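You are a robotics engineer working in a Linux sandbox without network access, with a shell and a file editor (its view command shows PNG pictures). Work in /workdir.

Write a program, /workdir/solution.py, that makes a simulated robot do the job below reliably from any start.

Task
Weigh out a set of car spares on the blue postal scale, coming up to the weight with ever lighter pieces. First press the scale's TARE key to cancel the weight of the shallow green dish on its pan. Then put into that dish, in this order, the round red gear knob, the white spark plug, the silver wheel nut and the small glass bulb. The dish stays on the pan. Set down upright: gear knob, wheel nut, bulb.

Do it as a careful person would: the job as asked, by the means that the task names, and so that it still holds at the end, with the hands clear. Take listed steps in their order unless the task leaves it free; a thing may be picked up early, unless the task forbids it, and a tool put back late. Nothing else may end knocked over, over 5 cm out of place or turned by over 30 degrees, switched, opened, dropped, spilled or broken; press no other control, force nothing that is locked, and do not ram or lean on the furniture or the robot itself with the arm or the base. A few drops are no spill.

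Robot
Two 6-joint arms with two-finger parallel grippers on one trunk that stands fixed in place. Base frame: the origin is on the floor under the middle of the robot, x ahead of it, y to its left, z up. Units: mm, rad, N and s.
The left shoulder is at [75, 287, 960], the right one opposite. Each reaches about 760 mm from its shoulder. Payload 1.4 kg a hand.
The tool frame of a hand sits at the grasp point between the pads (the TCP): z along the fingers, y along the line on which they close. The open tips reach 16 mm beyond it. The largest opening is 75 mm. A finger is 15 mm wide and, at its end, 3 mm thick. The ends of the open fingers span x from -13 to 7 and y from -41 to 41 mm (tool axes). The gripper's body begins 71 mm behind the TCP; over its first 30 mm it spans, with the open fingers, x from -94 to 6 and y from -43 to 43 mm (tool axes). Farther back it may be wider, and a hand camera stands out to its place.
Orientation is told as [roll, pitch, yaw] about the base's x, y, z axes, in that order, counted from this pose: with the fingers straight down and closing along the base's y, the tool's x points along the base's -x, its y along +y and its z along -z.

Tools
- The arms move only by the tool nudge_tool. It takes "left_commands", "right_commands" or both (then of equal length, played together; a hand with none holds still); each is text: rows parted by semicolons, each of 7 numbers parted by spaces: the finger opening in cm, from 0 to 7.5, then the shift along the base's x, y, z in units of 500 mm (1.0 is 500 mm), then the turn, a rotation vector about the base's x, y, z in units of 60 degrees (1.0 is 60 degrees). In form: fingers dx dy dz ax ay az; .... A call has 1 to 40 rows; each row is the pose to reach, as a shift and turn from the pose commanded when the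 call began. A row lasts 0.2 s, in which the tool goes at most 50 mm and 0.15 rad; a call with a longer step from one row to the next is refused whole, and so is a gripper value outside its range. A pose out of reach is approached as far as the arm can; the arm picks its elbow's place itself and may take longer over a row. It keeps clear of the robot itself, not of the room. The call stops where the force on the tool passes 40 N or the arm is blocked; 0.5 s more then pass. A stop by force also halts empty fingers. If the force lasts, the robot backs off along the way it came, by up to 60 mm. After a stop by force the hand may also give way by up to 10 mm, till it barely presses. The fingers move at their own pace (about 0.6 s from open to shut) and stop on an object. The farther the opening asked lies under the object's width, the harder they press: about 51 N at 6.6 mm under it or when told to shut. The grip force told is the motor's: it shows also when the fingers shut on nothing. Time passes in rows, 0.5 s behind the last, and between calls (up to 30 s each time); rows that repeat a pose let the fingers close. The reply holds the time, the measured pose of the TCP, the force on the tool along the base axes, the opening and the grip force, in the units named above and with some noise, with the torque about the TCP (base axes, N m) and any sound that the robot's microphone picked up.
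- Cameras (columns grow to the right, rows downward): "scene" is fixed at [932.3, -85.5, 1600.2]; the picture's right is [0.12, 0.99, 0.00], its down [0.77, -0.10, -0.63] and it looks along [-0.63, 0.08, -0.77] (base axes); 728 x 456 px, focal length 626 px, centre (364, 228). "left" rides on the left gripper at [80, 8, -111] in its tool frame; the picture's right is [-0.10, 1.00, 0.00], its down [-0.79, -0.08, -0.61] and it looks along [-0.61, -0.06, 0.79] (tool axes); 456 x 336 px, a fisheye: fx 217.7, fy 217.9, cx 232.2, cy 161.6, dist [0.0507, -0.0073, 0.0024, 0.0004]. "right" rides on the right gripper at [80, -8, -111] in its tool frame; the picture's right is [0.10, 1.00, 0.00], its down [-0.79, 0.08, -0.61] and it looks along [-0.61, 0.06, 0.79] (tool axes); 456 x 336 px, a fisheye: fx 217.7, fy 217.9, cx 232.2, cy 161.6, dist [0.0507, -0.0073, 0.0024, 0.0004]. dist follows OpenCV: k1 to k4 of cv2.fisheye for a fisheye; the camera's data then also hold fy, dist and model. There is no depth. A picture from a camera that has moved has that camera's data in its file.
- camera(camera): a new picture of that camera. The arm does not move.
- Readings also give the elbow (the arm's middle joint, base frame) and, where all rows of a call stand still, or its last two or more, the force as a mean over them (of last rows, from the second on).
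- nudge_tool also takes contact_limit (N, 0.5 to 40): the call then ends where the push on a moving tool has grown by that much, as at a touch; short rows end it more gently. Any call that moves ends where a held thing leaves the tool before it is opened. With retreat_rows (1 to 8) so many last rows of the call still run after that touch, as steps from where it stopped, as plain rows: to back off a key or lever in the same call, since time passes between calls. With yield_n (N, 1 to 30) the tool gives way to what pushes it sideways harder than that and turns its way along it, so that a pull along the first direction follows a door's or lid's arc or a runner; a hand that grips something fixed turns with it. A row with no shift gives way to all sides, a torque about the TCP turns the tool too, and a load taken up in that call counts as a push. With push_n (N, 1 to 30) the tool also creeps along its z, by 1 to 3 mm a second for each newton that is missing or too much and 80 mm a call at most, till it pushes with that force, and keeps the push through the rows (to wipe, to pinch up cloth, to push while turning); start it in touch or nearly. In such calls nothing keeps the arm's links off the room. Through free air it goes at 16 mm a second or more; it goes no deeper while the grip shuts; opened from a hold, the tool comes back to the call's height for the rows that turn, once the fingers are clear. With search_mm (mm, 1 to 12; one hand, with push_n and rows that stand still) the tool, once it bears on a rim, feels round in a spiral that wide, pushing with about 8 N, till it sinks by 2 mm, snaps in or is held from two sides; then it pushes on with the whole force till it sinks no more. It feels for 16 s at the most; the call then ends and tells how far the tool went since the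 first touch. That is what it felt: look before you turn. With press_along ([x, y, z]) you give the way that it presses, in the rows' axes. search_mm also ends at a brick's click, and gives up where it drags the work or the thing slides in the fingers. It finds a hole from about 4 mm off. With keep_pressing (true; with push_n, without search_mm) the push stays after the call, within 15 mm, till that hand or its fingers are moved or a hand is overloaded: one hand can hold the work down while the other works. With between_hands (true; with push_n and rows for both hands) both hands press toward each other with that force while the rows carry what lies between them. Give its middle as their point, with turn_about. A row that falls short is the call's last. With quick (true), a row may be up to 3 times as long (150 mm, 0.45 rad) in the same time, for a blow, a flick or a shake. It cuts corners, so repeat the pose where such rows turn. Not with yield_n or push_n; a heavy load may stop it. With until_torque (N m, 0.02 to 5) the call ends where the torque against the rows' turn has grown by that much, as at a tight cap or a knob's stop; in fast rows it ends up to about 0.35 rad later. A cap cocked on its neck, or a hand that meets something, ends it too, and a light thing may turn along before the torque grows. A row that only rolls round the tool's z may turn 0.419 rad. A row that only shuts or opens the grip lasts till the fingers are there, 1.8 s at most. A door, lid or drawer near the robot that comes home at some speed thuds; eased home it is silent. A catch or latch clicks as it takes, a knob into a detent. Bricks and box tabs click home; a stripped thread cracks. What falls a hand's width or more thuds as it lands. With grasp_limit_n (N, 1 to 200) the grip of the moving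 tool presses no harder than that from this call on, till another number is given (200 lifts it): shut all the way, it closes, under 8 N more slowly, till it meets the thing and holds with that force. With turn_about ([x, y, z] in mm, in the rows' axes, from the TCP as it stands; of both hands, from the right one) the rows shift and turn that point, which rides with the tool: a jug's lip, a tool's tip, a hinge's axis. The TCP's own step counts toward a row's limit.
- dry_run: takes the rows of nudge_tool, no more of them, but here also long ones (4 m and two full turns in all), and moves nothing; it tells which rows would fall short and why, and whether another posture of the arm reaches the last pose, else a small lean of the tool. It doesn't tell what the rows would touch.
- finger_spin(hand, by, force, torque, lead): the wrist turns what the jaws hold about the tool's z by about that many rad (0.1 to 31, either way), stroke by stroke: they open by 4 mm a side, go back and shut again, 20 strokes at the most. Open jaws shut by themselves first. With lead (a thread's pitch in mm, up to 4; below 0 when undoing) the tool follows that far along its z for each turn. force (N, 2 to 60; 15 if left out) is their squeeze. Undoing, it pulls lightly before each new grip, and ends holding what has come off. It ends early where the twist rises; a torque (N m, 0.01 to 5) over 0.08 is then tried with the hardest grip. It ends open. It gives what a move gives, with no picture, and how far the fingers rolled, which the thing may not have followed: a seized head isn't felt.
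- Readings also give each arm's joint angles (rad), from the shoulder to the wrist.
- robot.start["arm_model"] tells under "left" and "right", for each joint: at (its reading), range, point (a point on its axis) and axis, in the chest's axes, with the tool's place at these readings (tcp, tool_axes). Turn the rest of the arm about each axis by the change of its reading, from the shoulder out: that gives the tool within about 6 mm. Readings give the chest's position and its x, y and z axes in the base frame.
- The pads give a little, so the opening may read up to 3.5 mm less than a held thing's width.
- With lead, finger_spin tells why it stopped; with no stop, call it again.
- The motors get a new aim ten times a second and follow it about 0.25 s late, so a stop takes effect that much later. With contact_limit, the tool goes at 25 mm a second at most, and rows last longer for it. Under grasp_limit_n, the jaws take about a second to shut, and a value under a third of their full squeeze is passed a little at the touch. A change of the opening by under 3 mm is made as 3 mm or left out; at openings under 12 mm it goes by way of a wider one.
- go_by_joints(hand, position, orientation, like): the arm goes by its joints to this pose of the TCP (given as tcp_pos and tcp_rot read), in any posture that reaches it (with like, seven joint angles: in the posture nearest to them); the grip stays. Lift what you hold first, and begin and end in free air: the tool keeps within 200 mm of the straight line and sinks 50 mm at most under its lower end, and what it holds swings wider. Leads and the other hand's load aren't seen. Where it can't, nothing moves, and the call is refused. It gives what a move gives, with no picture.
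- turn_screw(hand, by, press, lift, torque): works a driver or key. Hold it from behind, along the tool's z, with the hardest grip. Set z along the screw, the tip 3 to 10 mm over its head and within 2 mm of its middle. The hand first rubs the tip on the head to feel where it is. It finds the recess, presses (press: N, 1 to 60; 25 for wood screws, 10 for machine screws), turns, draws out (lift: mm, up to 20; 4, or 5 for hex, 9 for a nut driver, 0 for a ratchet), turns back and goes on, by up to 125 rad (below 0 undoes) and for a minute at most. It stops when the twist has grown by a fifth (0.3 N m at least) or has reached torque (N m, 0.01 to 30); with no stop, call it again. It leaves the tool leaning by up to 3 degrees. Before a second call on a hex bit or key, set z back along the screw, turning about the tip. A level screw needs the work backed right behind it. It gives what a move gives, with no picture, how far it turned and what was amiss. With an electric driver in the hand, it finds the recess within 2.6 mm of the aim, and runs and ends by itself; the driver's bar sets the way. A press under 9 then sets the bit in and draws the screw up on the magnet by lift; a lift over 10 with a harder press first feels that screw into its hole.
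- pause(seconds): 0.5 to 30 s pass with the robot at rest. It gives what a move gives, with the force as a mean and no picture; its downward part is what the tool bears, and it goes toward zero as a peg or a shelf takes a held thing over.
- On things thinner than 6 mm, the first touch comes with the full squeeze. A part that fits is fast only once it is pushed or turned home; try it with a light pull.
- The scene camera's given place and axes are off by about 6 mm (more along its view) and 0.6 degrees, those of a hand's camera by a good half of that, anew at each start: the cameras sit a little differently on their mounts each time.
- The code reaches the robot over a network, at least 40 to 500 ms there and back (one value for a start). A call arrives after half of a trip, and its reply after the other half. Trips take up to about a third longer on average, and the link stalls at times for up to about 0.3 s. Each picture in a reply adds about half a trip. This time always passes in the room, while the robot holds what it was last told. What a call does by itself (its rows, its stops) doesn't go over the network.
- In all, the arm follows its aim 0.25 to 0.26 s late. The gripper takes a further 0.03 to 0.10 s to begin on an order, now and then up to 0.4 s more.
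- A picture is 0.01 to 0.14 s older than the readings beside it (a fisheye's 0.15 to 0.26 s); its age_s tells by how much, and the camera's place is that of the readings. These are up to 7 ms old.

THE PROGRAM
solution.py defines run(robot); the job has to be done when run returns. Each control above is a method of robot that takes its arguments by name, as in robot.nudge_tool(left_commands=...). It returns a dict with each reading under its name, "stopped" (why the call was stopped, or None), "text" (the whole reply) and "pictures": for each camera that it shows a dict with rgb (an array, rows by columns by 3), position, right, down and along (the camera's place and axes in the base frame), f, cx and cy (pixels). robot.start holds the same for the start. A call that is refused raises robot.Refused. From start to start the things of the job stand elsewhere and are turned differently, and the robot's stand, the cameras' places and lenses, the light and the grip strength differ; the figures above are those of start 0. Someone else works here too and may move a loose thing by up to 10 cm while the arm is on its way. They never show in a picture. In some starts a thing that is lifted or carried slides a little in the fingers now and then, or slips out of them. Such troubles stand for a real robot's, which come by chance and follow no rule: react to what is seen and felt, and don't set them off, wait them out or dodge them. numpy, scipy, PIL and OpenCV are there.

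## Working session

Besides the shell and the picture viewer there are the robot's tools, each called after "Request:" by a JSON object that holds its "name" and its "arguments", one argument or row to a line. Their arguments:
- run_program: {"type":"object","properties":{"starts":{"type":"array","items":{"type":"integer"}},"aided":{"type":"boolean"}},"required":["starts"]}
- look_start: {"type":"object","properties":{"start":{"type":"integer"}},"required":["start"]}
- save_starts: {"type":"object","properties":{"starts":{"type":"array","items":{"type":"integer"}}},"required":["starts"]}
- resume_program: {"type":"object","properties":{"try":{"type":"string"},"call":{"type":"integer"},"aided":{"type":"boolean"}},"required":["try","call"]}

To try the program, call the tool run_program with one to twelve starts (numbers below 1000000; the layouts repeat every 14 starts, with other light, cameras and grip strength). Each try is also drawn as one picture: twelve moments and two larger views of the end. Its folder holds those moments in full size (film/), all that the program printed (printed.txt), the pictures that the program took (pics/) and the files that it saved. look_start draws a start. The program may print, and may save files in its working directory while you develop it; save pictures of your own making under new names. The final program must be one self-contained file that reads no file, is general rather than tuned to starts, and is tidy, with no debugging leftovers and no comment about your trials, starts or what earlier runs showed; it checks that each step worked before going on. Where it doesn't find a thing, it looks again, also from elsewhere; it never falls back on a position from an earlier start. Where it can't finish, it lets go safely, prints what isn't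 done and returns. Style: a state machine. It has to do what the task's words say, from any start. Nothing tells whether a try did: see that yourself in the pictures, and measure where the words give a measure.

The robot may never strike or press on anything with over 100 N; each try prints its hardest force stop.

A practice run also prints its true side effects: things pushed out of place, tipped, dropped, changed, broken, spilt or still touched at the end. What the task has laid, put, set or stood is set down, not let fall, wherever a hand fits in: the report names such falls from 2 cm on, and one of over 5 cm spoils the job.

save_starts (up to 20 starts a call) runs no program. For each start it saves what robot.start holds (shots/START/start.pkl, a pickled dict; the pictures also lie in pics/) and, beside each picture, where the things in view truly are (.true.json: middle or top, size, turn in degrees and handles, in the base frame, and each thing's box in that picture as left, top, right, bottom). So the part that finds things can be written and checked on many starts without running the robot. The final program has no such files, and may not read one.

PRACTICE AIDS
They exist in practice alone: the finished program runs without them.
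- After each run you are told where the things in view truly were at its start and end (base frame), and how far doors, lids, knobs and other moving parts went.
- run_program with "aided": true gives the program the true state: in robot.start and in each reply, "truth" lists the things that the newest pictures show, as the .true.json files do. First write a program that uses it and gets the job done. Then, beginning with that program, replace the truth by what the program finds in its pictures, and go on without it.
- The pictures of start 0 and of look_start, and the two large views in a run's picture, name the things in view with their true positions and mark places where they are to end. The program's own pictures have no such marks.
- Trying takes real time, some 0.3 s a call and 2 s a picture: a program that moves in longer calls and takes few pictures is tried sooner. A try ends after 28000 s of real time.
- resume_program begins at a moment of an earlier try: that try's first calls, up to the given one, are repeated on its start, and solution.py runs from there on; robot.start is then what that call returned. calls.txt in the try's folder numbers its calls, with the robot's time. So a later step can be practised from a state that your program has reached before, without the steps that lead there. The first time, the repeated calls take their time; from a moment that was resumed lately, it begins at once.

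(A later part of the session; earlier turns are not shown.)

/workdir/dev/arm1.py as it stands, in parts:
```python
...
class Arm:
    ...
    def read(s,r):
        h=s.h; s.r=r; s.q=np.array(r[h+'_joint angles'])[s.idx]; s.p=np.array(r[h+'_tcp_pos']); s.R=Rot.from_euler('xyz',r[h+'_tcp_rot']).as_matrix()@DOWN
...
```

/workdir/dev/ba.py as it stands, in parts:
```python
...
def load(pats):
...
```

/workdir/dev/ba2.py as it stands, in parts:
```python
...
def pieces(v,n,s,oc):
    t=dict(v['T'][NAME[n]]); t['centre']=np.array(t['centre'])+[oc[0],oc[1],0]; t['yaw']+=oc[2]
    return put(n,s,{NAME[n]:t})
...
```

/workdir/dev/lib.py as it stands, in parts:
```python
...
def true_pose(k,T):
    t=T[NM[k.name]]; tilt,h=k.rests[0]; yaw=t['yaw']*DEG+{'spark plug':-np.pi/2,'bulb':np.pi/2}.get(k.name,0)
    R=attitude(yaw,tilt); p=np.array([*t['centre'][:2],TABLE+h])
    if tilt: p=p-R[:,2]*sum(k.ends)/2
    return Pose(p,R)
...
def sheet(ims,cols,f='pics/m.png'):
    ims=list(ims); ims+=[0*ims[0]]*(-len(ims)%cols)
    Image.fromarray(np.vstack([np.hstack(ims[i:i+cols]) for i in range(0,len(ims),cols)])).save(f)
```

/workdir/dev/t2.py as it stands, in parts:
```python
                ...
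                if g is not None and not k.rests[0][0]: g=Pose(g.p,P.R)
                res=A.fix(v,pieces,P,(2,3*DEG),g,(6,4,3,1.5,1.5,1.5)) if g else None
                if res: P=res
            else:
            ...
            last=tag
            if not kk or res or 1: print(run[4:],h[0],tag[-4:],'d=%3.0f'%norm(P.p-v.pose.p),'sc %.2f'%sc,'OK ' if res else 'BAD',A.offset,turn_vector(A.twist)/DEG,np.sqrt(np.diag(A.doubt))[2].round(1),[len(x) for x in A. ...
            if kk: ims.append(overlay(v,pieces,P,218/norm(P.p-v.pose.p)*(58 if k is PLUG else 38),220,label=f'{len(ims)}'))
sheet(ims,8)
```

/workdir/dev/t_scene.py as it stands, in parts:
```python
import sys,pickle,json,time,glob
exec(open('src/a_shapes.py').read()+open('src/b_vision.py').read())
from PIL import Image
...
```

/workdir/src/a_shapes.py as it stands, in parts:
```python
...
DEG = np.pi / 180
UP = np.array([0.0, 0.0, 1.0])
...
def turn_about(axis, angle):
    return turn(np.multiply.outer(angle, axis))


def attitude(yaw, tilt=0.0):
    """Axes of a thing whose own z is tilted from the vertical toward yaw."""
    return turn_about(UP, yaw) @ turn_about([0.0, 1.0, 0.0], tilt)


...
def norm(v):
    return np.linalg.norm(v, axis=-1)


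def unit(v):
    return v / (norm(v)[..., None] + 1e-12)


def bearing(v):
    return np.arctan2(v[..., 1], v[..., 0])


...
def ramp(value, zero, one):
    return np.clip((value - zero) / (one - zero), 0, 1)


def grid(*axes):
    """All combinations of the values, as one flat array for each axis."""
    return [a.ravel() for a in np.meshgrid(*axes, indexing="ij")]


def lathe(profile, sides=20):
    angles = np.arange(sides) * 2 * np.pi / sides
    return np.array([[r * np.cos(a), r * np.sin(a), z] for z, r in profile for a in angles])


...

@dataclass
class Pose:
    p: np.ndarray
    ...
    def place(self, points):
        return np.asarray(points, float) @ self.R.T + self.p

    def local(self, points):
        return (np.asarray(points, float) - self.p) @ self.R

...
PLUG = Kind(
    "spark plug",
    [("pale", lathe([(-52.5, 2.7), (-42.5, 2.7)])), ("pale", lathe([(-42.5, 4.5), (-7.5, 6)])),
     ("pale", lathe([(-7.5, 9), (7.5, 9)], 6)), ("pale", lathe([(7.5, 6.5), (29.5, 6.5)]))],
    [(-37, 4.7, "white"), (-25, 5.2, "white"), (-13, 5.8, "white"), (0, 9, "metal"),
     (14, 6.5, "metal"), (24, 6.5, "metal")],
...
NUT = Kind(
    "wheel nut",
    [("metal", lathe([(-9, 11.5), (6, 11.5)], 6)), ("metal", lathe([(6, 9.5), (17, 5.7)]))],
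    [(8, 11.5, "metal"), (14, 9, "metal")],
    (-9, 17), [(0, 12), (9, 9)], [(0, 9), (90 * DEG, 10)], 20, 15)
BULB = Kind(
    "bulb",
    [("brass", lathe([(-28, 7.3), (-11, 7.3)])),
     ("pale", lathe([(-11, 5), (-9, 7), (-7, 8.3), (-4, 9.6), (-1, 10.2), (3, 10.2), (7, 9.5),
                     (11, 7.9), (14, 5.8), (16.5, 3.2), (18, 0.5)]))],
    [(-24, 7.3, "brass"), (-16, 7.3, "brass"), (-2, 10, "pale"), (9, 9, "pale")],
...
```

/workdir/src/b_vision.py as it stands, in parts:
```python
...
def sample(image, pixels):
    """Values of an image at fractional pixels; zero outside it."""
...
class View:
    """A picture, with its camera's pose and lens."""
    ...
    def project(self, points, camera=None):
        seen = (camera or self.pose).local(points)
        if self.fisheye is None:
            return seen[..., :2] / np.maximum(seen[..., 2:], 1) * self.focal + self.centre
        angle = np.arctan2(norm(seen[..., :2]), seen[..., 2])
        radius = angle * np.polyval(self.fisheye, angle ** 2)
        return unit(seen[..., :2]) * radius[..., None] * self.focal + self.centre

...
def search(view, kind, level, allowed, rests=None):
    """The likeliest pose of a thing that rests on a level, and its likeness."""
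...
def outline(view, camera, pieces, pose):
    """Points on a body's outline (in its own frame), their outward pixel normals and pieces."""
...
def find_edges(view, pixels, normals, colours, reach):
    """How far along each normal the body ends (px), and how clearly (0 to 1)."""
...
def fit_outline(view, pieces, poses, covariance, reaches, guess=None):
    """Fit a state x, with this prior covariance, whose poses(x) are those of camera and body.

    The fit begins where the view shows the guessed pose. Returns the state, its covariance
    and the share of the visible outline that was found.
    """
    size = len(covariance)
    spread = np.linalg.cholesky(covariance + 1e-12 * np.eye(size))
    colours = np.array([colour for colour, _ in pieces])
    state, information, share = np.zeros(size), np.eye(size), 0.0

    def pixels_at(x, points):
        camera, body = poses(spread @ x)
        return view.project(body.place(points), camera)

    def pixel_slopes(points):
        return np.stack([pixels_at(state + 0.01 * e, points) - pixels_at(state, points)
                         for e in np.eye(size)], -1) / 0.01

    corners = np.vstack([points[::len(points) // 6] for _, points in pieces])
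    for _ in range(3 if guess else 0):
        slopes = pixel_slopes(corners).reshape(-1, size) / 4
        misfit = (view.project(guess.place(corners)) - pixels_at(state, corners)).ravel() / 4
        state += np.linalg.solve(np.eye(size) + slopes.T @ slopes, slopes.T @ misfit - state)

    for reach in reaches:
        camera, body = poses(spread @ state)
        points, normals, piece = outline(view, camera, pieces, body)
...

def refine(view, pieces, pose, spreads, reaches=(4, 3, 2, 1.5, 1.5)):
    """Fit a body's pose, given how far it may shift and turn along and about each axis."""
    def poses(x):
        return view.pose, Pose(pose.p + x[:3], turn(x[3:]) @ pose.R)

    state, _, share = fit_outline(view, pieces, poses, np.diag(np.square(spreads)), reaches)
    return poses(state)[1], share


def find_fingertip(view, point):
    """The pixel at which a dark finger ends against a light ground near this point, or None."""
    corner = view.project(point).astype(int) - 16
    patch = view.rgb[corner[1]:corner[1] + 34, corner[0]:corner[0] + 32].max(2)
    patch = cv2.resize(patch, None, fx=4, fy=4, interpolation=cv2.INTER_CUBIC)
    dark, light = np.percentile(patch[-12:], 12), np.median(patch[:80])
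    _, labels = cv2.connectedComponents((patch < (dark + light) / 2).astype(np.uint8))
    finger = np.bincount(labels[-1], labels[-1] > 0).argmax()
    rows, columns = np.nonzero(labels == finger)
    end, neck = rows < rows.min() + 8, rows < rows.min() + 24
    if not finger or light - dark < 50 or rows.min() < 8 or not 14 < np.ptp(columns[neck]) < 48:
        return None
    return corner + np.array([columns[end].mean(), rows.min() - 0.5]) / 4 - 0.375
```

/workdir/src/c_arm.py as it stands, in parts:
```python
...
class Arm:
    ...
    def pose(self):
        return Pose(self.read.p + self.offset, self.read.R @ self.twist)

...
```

View /workdir/pics/m.png

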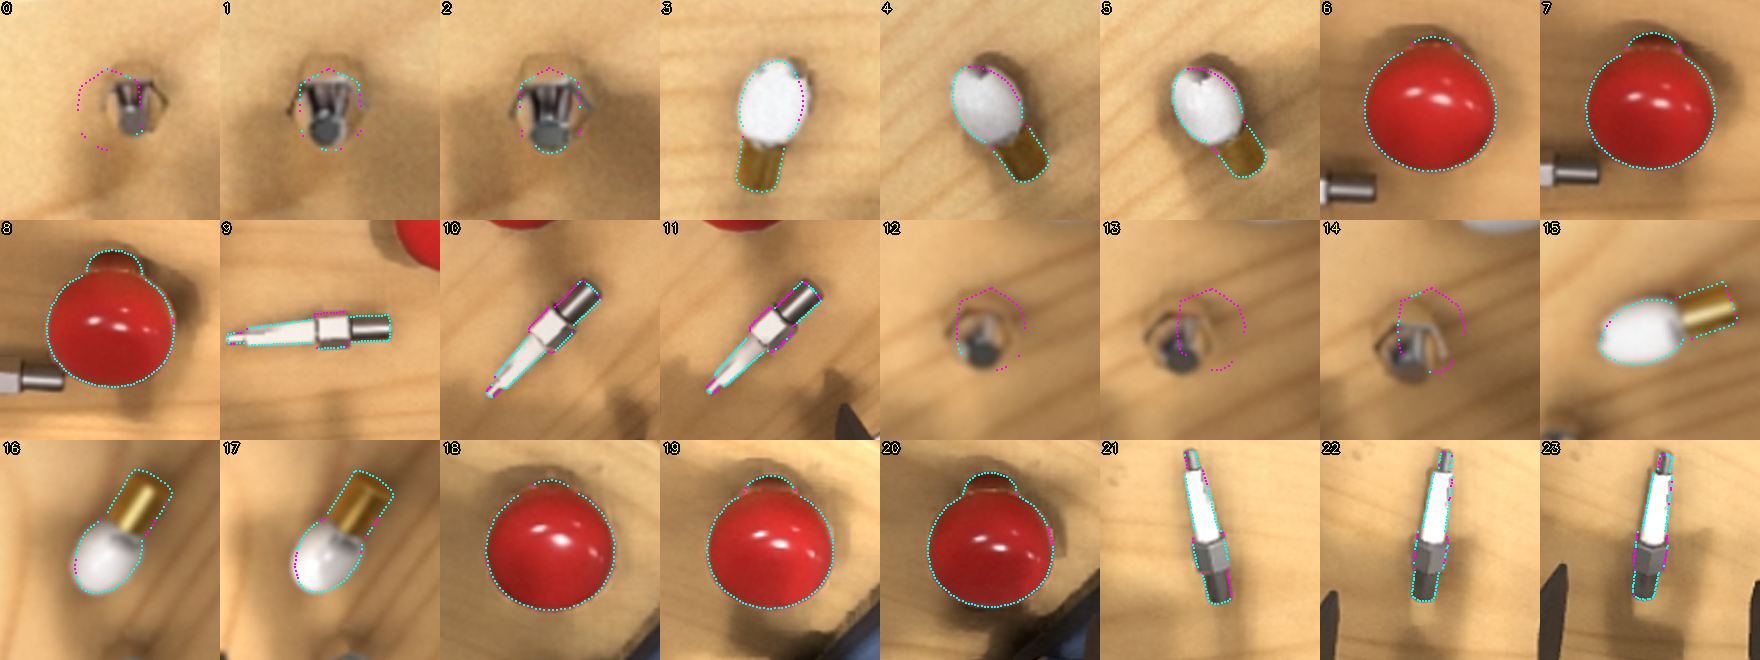

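```bash
cd /workdir; python3 - <<'E'
s=open('src/b_vision.py').read()
a=s.index('    corners = np.vstack([points[::len'); b=s.index('def refine(')
s=s[:a]+'''    corners = np.vstack([points[::len(points) // 5 + 1] for _, points in pieces])
    noise = 4.0 if reaches else 0.6
    for _ in range(3 if guess else 0):
        slopes = pixel_slopes(corners).reshape(-1, size) / noise
        misfit = (view.project(guess.place(corners)) - pixels_at(state, corners)).ravel() / noise
        information = np.eye(size) + slopes.T @ slopes
        state += np.linalg.solve(information, slopes.T @ misfit - state)

    for reach in reaches:
        camera, body = poses(spread @ state)
        points, normals, piece = outline(view, camera, pieces, body)
        pixels = pixels_at(state, points)
        shift, clarity = find_edges(view, pixels, normals, colours[piece], reach)
        if clarity.sum() < 5:
            return np.zeros(size), covariance, 0.0
        # Blur makes each piece look a little fatter or thinner, which is fitted along.
        slopes = np.c_[np.einsum("nk,nks->ns", normals, pixel_slopes(points)),
                       0.4 * np.eye(len(pieces))[piece]]
        prior = np.r_[state, np.zeros(len(pieces))]
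        noise, step = max(0.35, reach / 5), np.zeros(len(prior))
        for leeway in (4, 3, 2, 2, 1.5, 1.5):
            misfit = shift - slopes @ step
            weight = clarity / (1 + (misfit / (leeway * noise)) ** 2) / noise ** 2
            weight *= min(1.0, 30 / clarity.sum())
            information = np.eye(len(prior)) + slopes.T @ (slopes * weight[:, None])
            step = np.linalg.solve(information, slopes.T @ (weight * shift) - prior)
        state += step[:size]
        in_view = sample(view.free, pixels) > 0.9
        share = np.sum(clarity * (np.abs(misfit) < 1)) / max(in_view.sum(), 0.4 * len(in_view))
    return spread @ state, spread @ np.linalg.inv(information)[:size, :size] @ spread.T, share


'''+s[b:]
s=s.replace("state, information, share = np.zeros(size), np.eye(size), 0.0","state, information, share = np.zeros(size), np.eye(size), 1.0")
s=s.replace('''def find_fingertip(''','''def paint_facets(view, pose, corner, size):
    """For each face of the nut in view, how much of each pixel of a square patch it fills."""
    labels, count = np.zeros((4 * size, 4 * size), np.uint8), 0
    eye = pose.local(view.pose.p)
    for _, points in NUT.pieces[::1 if eye[2] > 6 else -1]:
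        pixels = ((view.project(pose.place(points)) - corner + 0.375) * 64).round().astype(np.int32)
        sides = len(points) // 2
        faces = [[k, (k + 1) % sides, (k + 1) % sides + sides, k + sides] for k in range(sides)]
        for face in faces + [list(range(sides))[::-1], list(range(sides, 2 * sides))]:
            count += 1
            if cv2.contourArea(pixels[face], True) < 0:
                cv2.fillConvexPoly(labels, pixels[face], count, shift=4)
    cells = np.add.outer(np.arange(4 * size) // 4 * size, np.arange(4 * size) // 4)
    fills = np.bincount((cells * (count + 1) + labels).ravel(), minlength=size ** 2 * (count + 1))
    return cv2.GaussianBlur(fills.reshape(size, size, -1).astype(np.float32) / 16, (0, 0), 0.8)


def fit_mirror(view, pose):
    """Fit the nut, which mirrors what lies round it, as flat faces of any colours.

    Returns its pose and the share of the picture's contrast there that this explains.
    """
    ray, distance = unit(pose.p - view.pose.p), norm(pose.p - view.pose.p)
    pixel = distance / view.focal[0]
    size = int(46 / pixel)
    corner = view.project(pose.place([0, 0, 3])).astype(int) - size // 2
    spots = np.indices((size, size))[::-1].transpose(1, 2, 0)
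    window = ramp(norm(spots - size // 2), size / 2, size / 2.6) * sample(view.free, spots + corner)
    window = window.reshape(-1, 1)
    patch = window * np.sqrt(sample(view.rgb, spots + corner)).reshape(-1, 3)
    ground = np.c_[np.ones(size ** 2), spots.reshape(-1, 2) / size]
    steps = attitude(bearing(ray), np.arccos(ray[2])) * [pixel, pixel, 0.05 * distance]

    def moved(x):
        return Pose(pose.p + steps @ x[:3], turn_about(UP, 0.12 * x[3]) @ pose.R)

    def unexplained(terms):
        terms = terms * window
        weights = np.linalg.solve(terms.T @ terms + 0.1 * np.eye(terms.shape[1]), terms.T @ patch)
        return (patch - terms @ weights).ravel()

    def misfit(x):
        fills = paint_facets(view, moved(x), corner, size)
        shadow = cv2.GaussianBlur(1 - fills[..., 0], (0, 0), 3 / pixel) * fills[..., 0]
        return unexplained(np.c_[fills[..., 1:].reshape(size ** 2, -1), shadow.ravel(), 9 * ground])

    def descend(x, rounds):
        for _ in range(rounds):
            slopes = np.stack([misfit(x + 0.4 * e) - misfit(x - 0.4 * e) for e in np.eye(4)], 1)
            step = np.linalg.lstsq(slopes / 0.8, -misfit(x), rcond=None)[0]
            x = min((x + np.clip(k * step, -1.5, 1.5) for k in (0, 1, 3)), key=cost)
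        return x

    def cost(x):
        return np.sum(misfit(x) ** 2) * (1 + 0.01 * x[2] ** 2)

    shifts = np.arange(-2, 3) * max(1.0, 1.3 / pixel)
    tries = np.transpose(grid(shifts, shifts, [0], [-2.9, 0, 2.9]))
    best = descend(min((descend(x, 3) for x in sorted(tries, key=cost)[:3]), key=cost), 3)
    return moved(best), 1 - cost(best) / np.sum(unexplained(9 * ground) ** 2)


def find_fingertip(''')
open('src/b_vision.py','w').write(s)
s=open('dev/t2.py').read()
s=s.replace('''                res=A.fix(v,pieces,P,(2,3*DEG),g,(6,4,3,1.5,1.5,1.5)) if g else None
''','''                if k is NUT and g:
                    t0=time.time(); g,sc=fit_mirror(v,g); dy=(bearing(g.R[:,0])-bearing(P.R[:,0])+30*DEG)%(60*DEG)-30*DEG; g=Pose(g.p,turn_about(UP,dy)@P.R); print('   dz %.1f dyaw %.0f t %.1f'%(g.p[2]-789,dy/DEG,time.time()-t0),end=' ')
                res=A.fix(v,pieces,P,(2,3*DEG),g,() if k is NUT else (6,4,3,1.5,1.5,1.5)) if g else None
''').replace("if not kk or res or 1:","if kk and k in (NUT,PLUG,BULB)[:NK]:").replace("if kk: ims","if kk and k in (NUT,PLUG,BULB)[:NK]: ims").replace("ims=[]","ims=[];NK=int(os.environ.get('NK',1))")
open('dev/t2.py','w').write(s)
s=open('src/a_shapes.py').read()
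s=s.replace('lathe([(6, 9.5), (17, 5.7)]))','lathe([(6, 9.5), (17, 5.7)], 16))').replace('@dataclass\nclass Kind','@dataclass(eq=False)\nclass Kind').replace('@dataclass\nclass Pose','@dataclass(eq=False)\nclass Pose')
open('src/a_shapes.py','w').write(s)
E
python3 dev/t2.py 004_start0 004_start7 004_start5 004_start12 004_start22
```

```text
   dz -16.5 dyaw 25 t 0.1 start0 l  nut d=258 sc 0.84 OK  [-8.3 -1.  11.5] [0.2 0.4 2. ] 4.2 [7, 3]
   dz -24.2 dyaw 0 t 0.2 start0 l  nut d=239 sc 0.73 OK  [-14.8   3.3  22.8] [0.3 0.5 1.8] 3.0 [8, 4]
   dz -2.7 dyaw 1 t 0.2 start0 l  nut d=219 sc 0.72 OK  [-17.5   2.6  23.2] [0.3 0.4 1.9] 2.2 [9, 5]
   dz -15.7 dyaw 19 t 0.1 start7 l  nut d=254 sc 0.83 OK  [-7.2 -4.4 19.3] [-4.5 -3.4  6.9] 3.1 [9, 8]
   dz 0.2 dyaw 12 t 0.2 start7 l  nut d=226 sc 0.82 OK  [-3.6  2.  19.9] [-4.4 -3.3  7.3] 2.6 [9, 9]
   dz 8.0 dyaw 18 t 0.2 start7 l  nut d=203 sc 0.70 OK  [-9.4 -2.1 16. ] [-4.8 -3.6  8.4] 2.0 [9, 10]
   dz -13.9 dyaw 29 t 0.1 start5 l  nut d=247 sc 0.72 OK  [-8.7  0.9 11.6] [ 1.5 -1.4  4.9] 3.4 [9, 7]
   dz -13.6 dyaw 17 t 0.2 start5 l  nut d=226 sc 0.47 OK  [-11.7  -1.2  18.9] [ 1.7 -1.6  6.2] 2.5 [9, 8]
   dz -13.5 dyaw 9 t 0.2 start5 l  nut d=212 sc 0.44 OK  [-16.7  -0.5  23.3] [ 1.8 -1.8  6.8] 1.9 [10, 9]
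   dz -2.8 dyaw 27 t 0.2 start12 l  nut d=227 sc 0.87 OK  [-3.4  0.1 11.6] [ 2.4 -2.5  1.4] 3.1 [8, 5]
   dz -0.5 dyaw 3 t 0.1 start12 l  nut d=227 sc 0.88 OK  [-3.4 -0.2 11.8] [ 2.5 -2.5  1.6] 2.5 [9, 6]
   dz -4.4 dyaw 1 t 0.2 start12 l  nut d=228 sc 0.82 OK  [-4.1 -0.5 13. ] [ 2.4 -2.5  1.6] 2.1 [10, 7]
   dz -14.7 dyaw 26 t 0.1 start22 l  nut d=243 sc 0.80 OK  [-9.8 -1.3 11.5] [ 2.2 -1.2 -1.2] 3.6 [3, 3]
   dz -11.9 dyaw 3 t 0.2 start22 l  nut d=219 sc 0.62 OK  [-13.2   1.   17. ] [ 2.3 -1.2 -1. ] 2.5 [3, 4]
   dz -10.9 dyaw -2 t 0.2 start22 l  nut d=205 sc 0.69 OK  [-17.3   3.3  20.9] [ 2.3 -1.3 -1.3] 2.0 [4, 5]
```

View /workdir/pics/m.png

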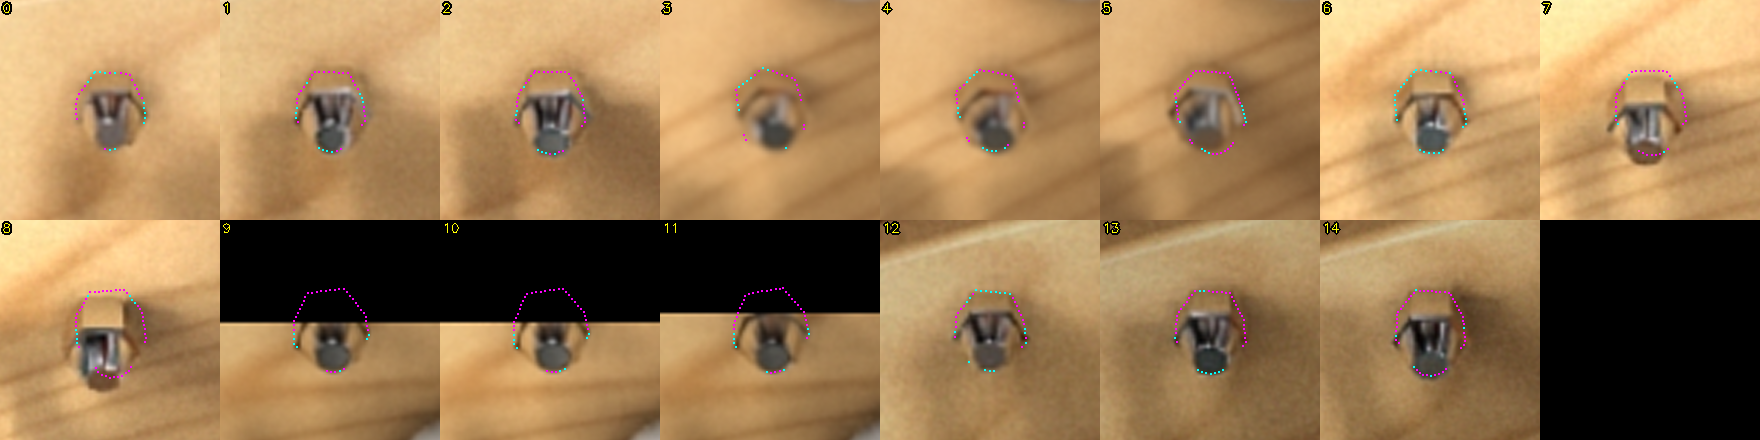

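```bash
cd /workdir; cat > dev/t3.py <<'E'
exec(open('dev/lib.py').read())
from scipy.optimize import minimize
views=[]
for run in ('004_start0','004_start7','004_start5','004_start22','005_start3'):
    log=pickle.load(open(f'runs/{run}/log.pkl','rb')); T={t['name']:t for t in log[0][3]['truth'] if 'centre' in t}
    for k,h,c,r in log:
        if k=='cam' and h!='scene':
            T=dict(T);T.update({t['name']:t for t in r['truth'] if 'centre' in t})
            if c['tag']=='wheel nut':
                v=View(r['pictures'][h]); P0=true_pose(NUT,T); g,sc=search(v,NUT,TABLE,lambda p:norm(p[...,:2]-P0.p[:2])<45,NUT.rests[:1])
                if norm(g.p-v.pose.p)<215: views.append([v,g,run])
print(len(views))
def shape(h,r0,r1,n,ph=0):
    NUT.pieces=[("metal", lathe([(-9, 11.5), (h, 11.5)], 6)), ("metal", lathe([(h, r0), (17, r1)], n)@attitude(ph).T)]
def best(v,g):
    return max((fit_mirror(v,Pose(g.p+d,g.R)) for d in ([0,0,0],[0,3,0],[0,-3,0],[3,0,0],[-3,0,0])),key=lambda x:x[1])
for w in views: w[1],s=best(w[0],w[1])
for a in [(6,9.5,5.7,16),(6,9.5,5.2,16),(6,9.0,5.2,16),(6,9.0,4.7,16),(6,8.5,5.2,16),(7,9,5.2,16),(5,9,5.2,16),(6,9,5.2,24),(6,9.5,5.2,24)]:
    shape(*a); R=[fit_mirror(v,g) for v,g,_ in views]
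    print(a,'%.3f'%np.mean([r[1] for r in R]),np.array([r[0].p[2]-789 for r in R]))
shape(6,9,5.2,16); ims=[]
for v,g,run in views:
    g,s=best(v,g); size=int(46/norm(g.p-v.pose.p)*218); corner=v.project(g.place([0,0,3])).astype(int)-size//2
    F=paint_facets(v,g,corner,size).reshape(size*size,-1); P=v.rgb[corner[1]:corner[1]+size,corner[0]:corner[0]+size]
    M=(F@np.linalg.solve(F.T@F+.01*np.eye(F.shape[1]),F.T@P.reshape(-1,3))).reshape(size,size,3)
    ims.append(np.vstack([cv2.resize(np.clip(x,0,255).astype(np.uint8),(250,250),interpolation=cv2.INTER_CUBIC) for x in (P,M)]))
sheet(ims,7)
E
python3 dev/t3.py
```

```text
10
(6, 9.5, 5.7, 16) 0.652 [-40.4 -28.6 -17.6   5.8 -11.6  -3.8 -22.6 -26.5  -1.1   4.7]
(6, 9.5, 5.2, 16) 0.655 [-34.8 -25.5  -5.5   9.6 -10.1  -2.2 -18.8 -21.7  -0.2   5.2]
(6, 9.0, 5.2, 16) 0.654 [-29.8 -21.3  -3.3   9.3  -7.8  -2.6 -14.9 -19.8   1.2   5.3]
(6, 9.0, 4.7, 16) 0.654 [-28.1 -18.1 -28.2  13.9  -6.   -0.  -13.4 -16.3   1.9   0.2]
(6, 8.5, 5.2, 16) 0.651 [-27.  -15.8  -3.6  -6.6  -6.1  -1.5 -14.3 -14.7   3.3   2.5]
(7, 9, 5.2, 16) 0.655 [-29.  -15.3  -4.1  13.5  -4.8  -0.7 -14.6 -17.3   2.5   8.7]
(5, 9, 5.2, 16) 0.651 [-33.  -23.9  -4.2   9.7 -10.2  -4.  -18.8 -20.2   0.8   1.2]
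(6, 9, 5.2, 24) 0.670 [-31.5 -14.5  -8.3  11.2 -11.6  -1.  -13.1 -13.8   0.7   4.6]
(6, 9.5, 5.2, 24) 0.672 [-32.3 -18.3  -5.8   8.7 -12.   -3.7 -15.7 -16.6  -1.    4.1]
```

View /workdir/pics/m.png

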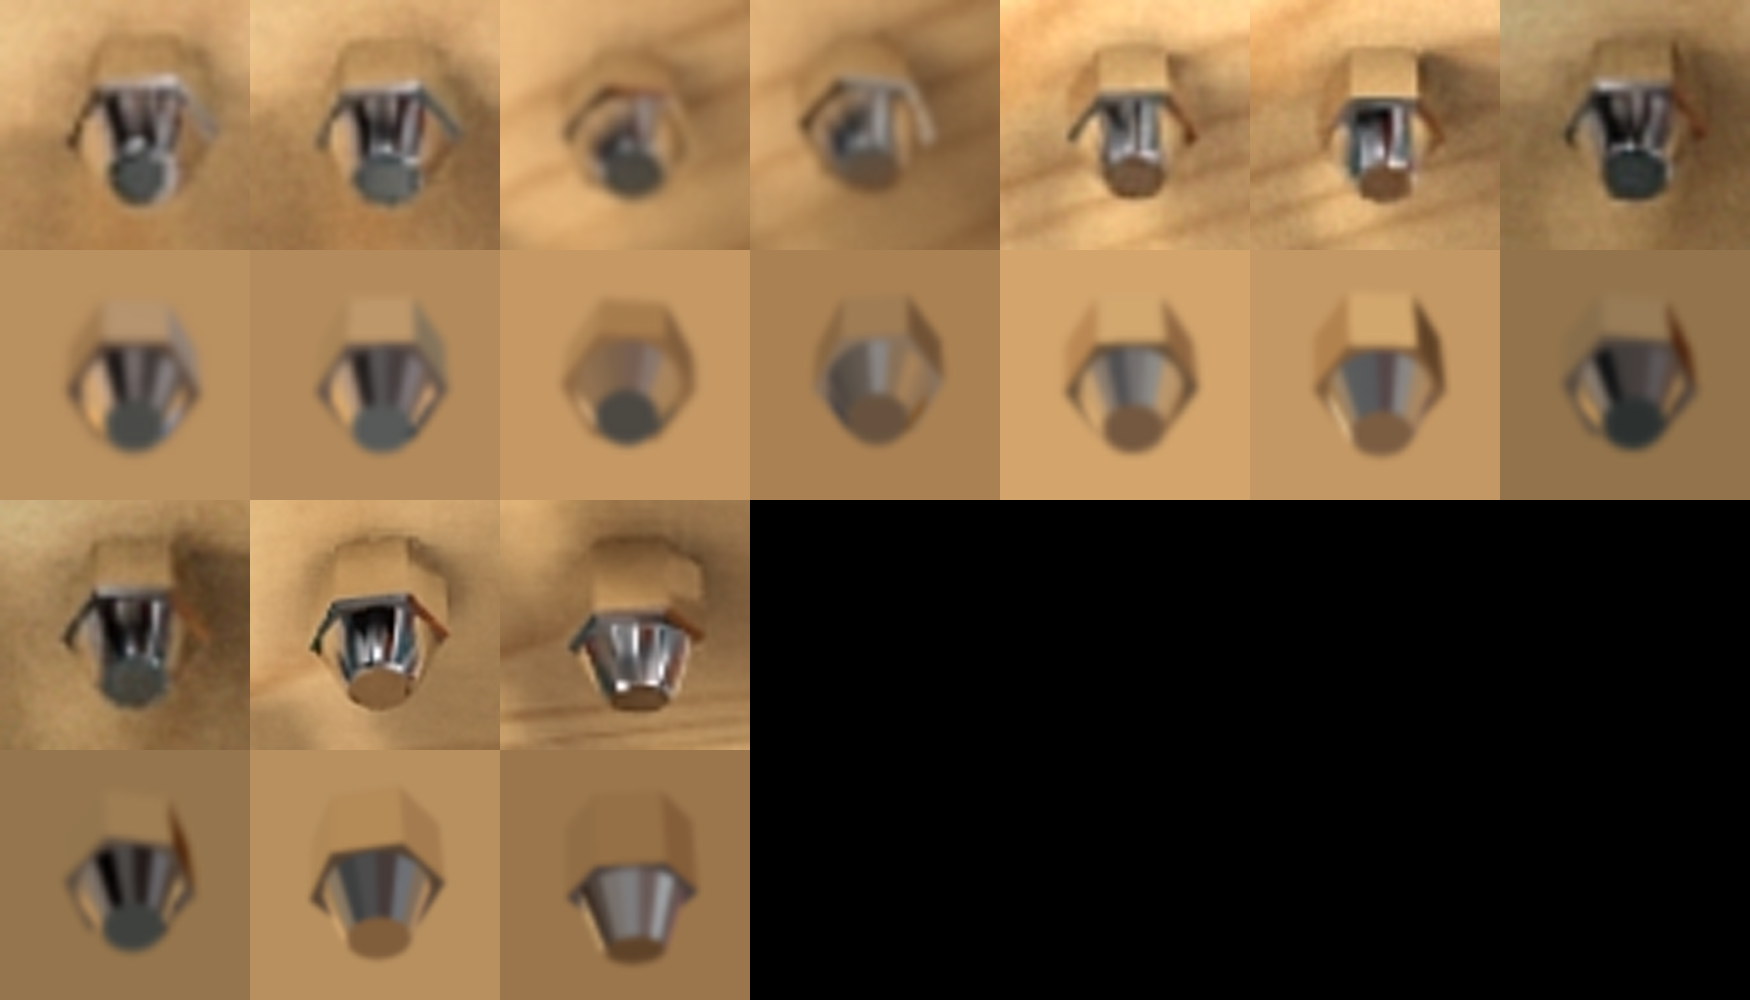

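```bash
cd /workdir; cat > dev/t4.py <<'E'
exec(open('dev/t3.py').read().split('def shape')[0])
def paint_facets(view, pose, corner, size):
    labels, count = np.zeros((4 * size, 4 * size), np.uint8), 0
    for _, points in NUT.pieces:
        pixels = ((view.project(pose.place(points)) - corner + 0.375) * 64).round().astype(np.int32)
        sides = len(points) // 2
        faces = [[k, (k + 1) % sides, (k + 1) % sides + sides, k + sides] for k in range(sides)]
        for face in faces + [list(range(sides))[::-1], list(range(sides, 2 * sides))]:
            if cv2.contourArea(pixels[face], True) < 0:
                count += 1
                cv2.fillConvexPoly(labels, pixels[face], count, shift=4)
    cells = np.add.outer(np.arange(4 * size) // 4 * size, np.arange(4 * size) // 4)
    fills = np.bincount((cells * (count + 1) + labels).ravel(), minlength=size ** 2 * (count + 1))
    return cv2.GaussianBlur(fills.reshape(size, size, -1).astype(np.float32) / 16, (0, 0), BL)
BL=.7
def shape(h1,r2,h2,r0,rm,hm,r1):
    NUT.pieces=[("metal", lathe([(-9, 11.5), (h1, 11.5)], 6)),("metal", lathe([(h1, 11.5),(h2,r2)], 6)), ("metal", lathe([(h2, r0), (hm, rm)], 20)),("metal", lathe([(hm, rm), (17, r1)], 20))]
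def best(v,g):
    r=unit(g.p-v.pose.p)
    return max((fit_mirror(v,Pose(g.p+d+k*r,g.R)) for d in np.array([[0,0,0],[0,3,0],[0,-3,0]]) for k in (-12,0)),key=lambda x:x[1])
x=np.array([5.5,10.3,7,8.9,6,15.5,5]); shape(*x)
for w in views: w[1],s=best(w[0],w[1])
def ev(x):
    shape(*x); R=[fit_mirror(v,g) for v,g,_ in views]; return np.mean([r[1] for r in R]),R
b,R=ev(x); t0=time.time()
for st in (.7,.7,.4,.4):
  for i in range(7):
    for sg in (1,-1):
        y=x.copy(); y[i]+=sg*st
        if y[2]<y[0]+.1 or y[5]>16.8: continue
        s,RR=ev(y)
        if s>b: x,b,R=y,s,RR; break
  for w,r in zip(views,R): w[1]=r[0]
  b,R=ev(x); print(x,'%.3f'%b,np.array([r[0].p[2]-789 for r in R]),int(time.time()-t0),flush=True)
ims=[]
for v,g,run in views:
    size=int(46/norm(g.p-v.pose.p)*218); corner=v.project(g.place([0,0,3])).astype(int)-size//2
    F=paint_facets(v,g,corner,size).reshape(size*size,-1); P=v.rgb[corner[1]:corner[1]+size,corner[0]:corner[0]+size]
    M=(F@np.linalg.solve(F.T@F+.01*np.eye(F.shape[1]),F.T@P.reshape(-1,3))).reshape(size,size,3)
    ims.append(np.vstack([cv2.resize(np.clip(x,0,255).astype(np.uint8),(180,180),interpolation=cv2.INTER_CUBIC) for x in (P,M)]))
sheet(ims,10)
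E
OMP_NUM_THREADS=1 python3 dev/t4.py
```

```text
10
[ 5.5 10.3  7.   8.9  6.7 15.5  4.3] 0.745 [ -4.9   3.  -11.2 -10.6   6.4   9.    5.9  -1.3 -13.8   3. ] 51
[ 5.5 10.3  7.   8.9  6.7 14.8  4.3] 0.749 [ -4.9   3.6  -9.1 -10.2   7.1   8.7   6.   -2.6 -13.5   3.3] 109
[ 5.1 10.3  7.   8.5  6.7 14.8  4.3] 0.750 [ -1.3   5.2  -9.1 -10.8   8.5   8.7   9.5  -2.6 -14.1   1. ] 158
[ 5.1 10.3  7.   8.5  6.7 14.8  4.3] 0.750 [ -1.3   5.2  -9.1 -10.8   8.5   8.7   9.5  -2.6 -14.1   1. ] 210
```

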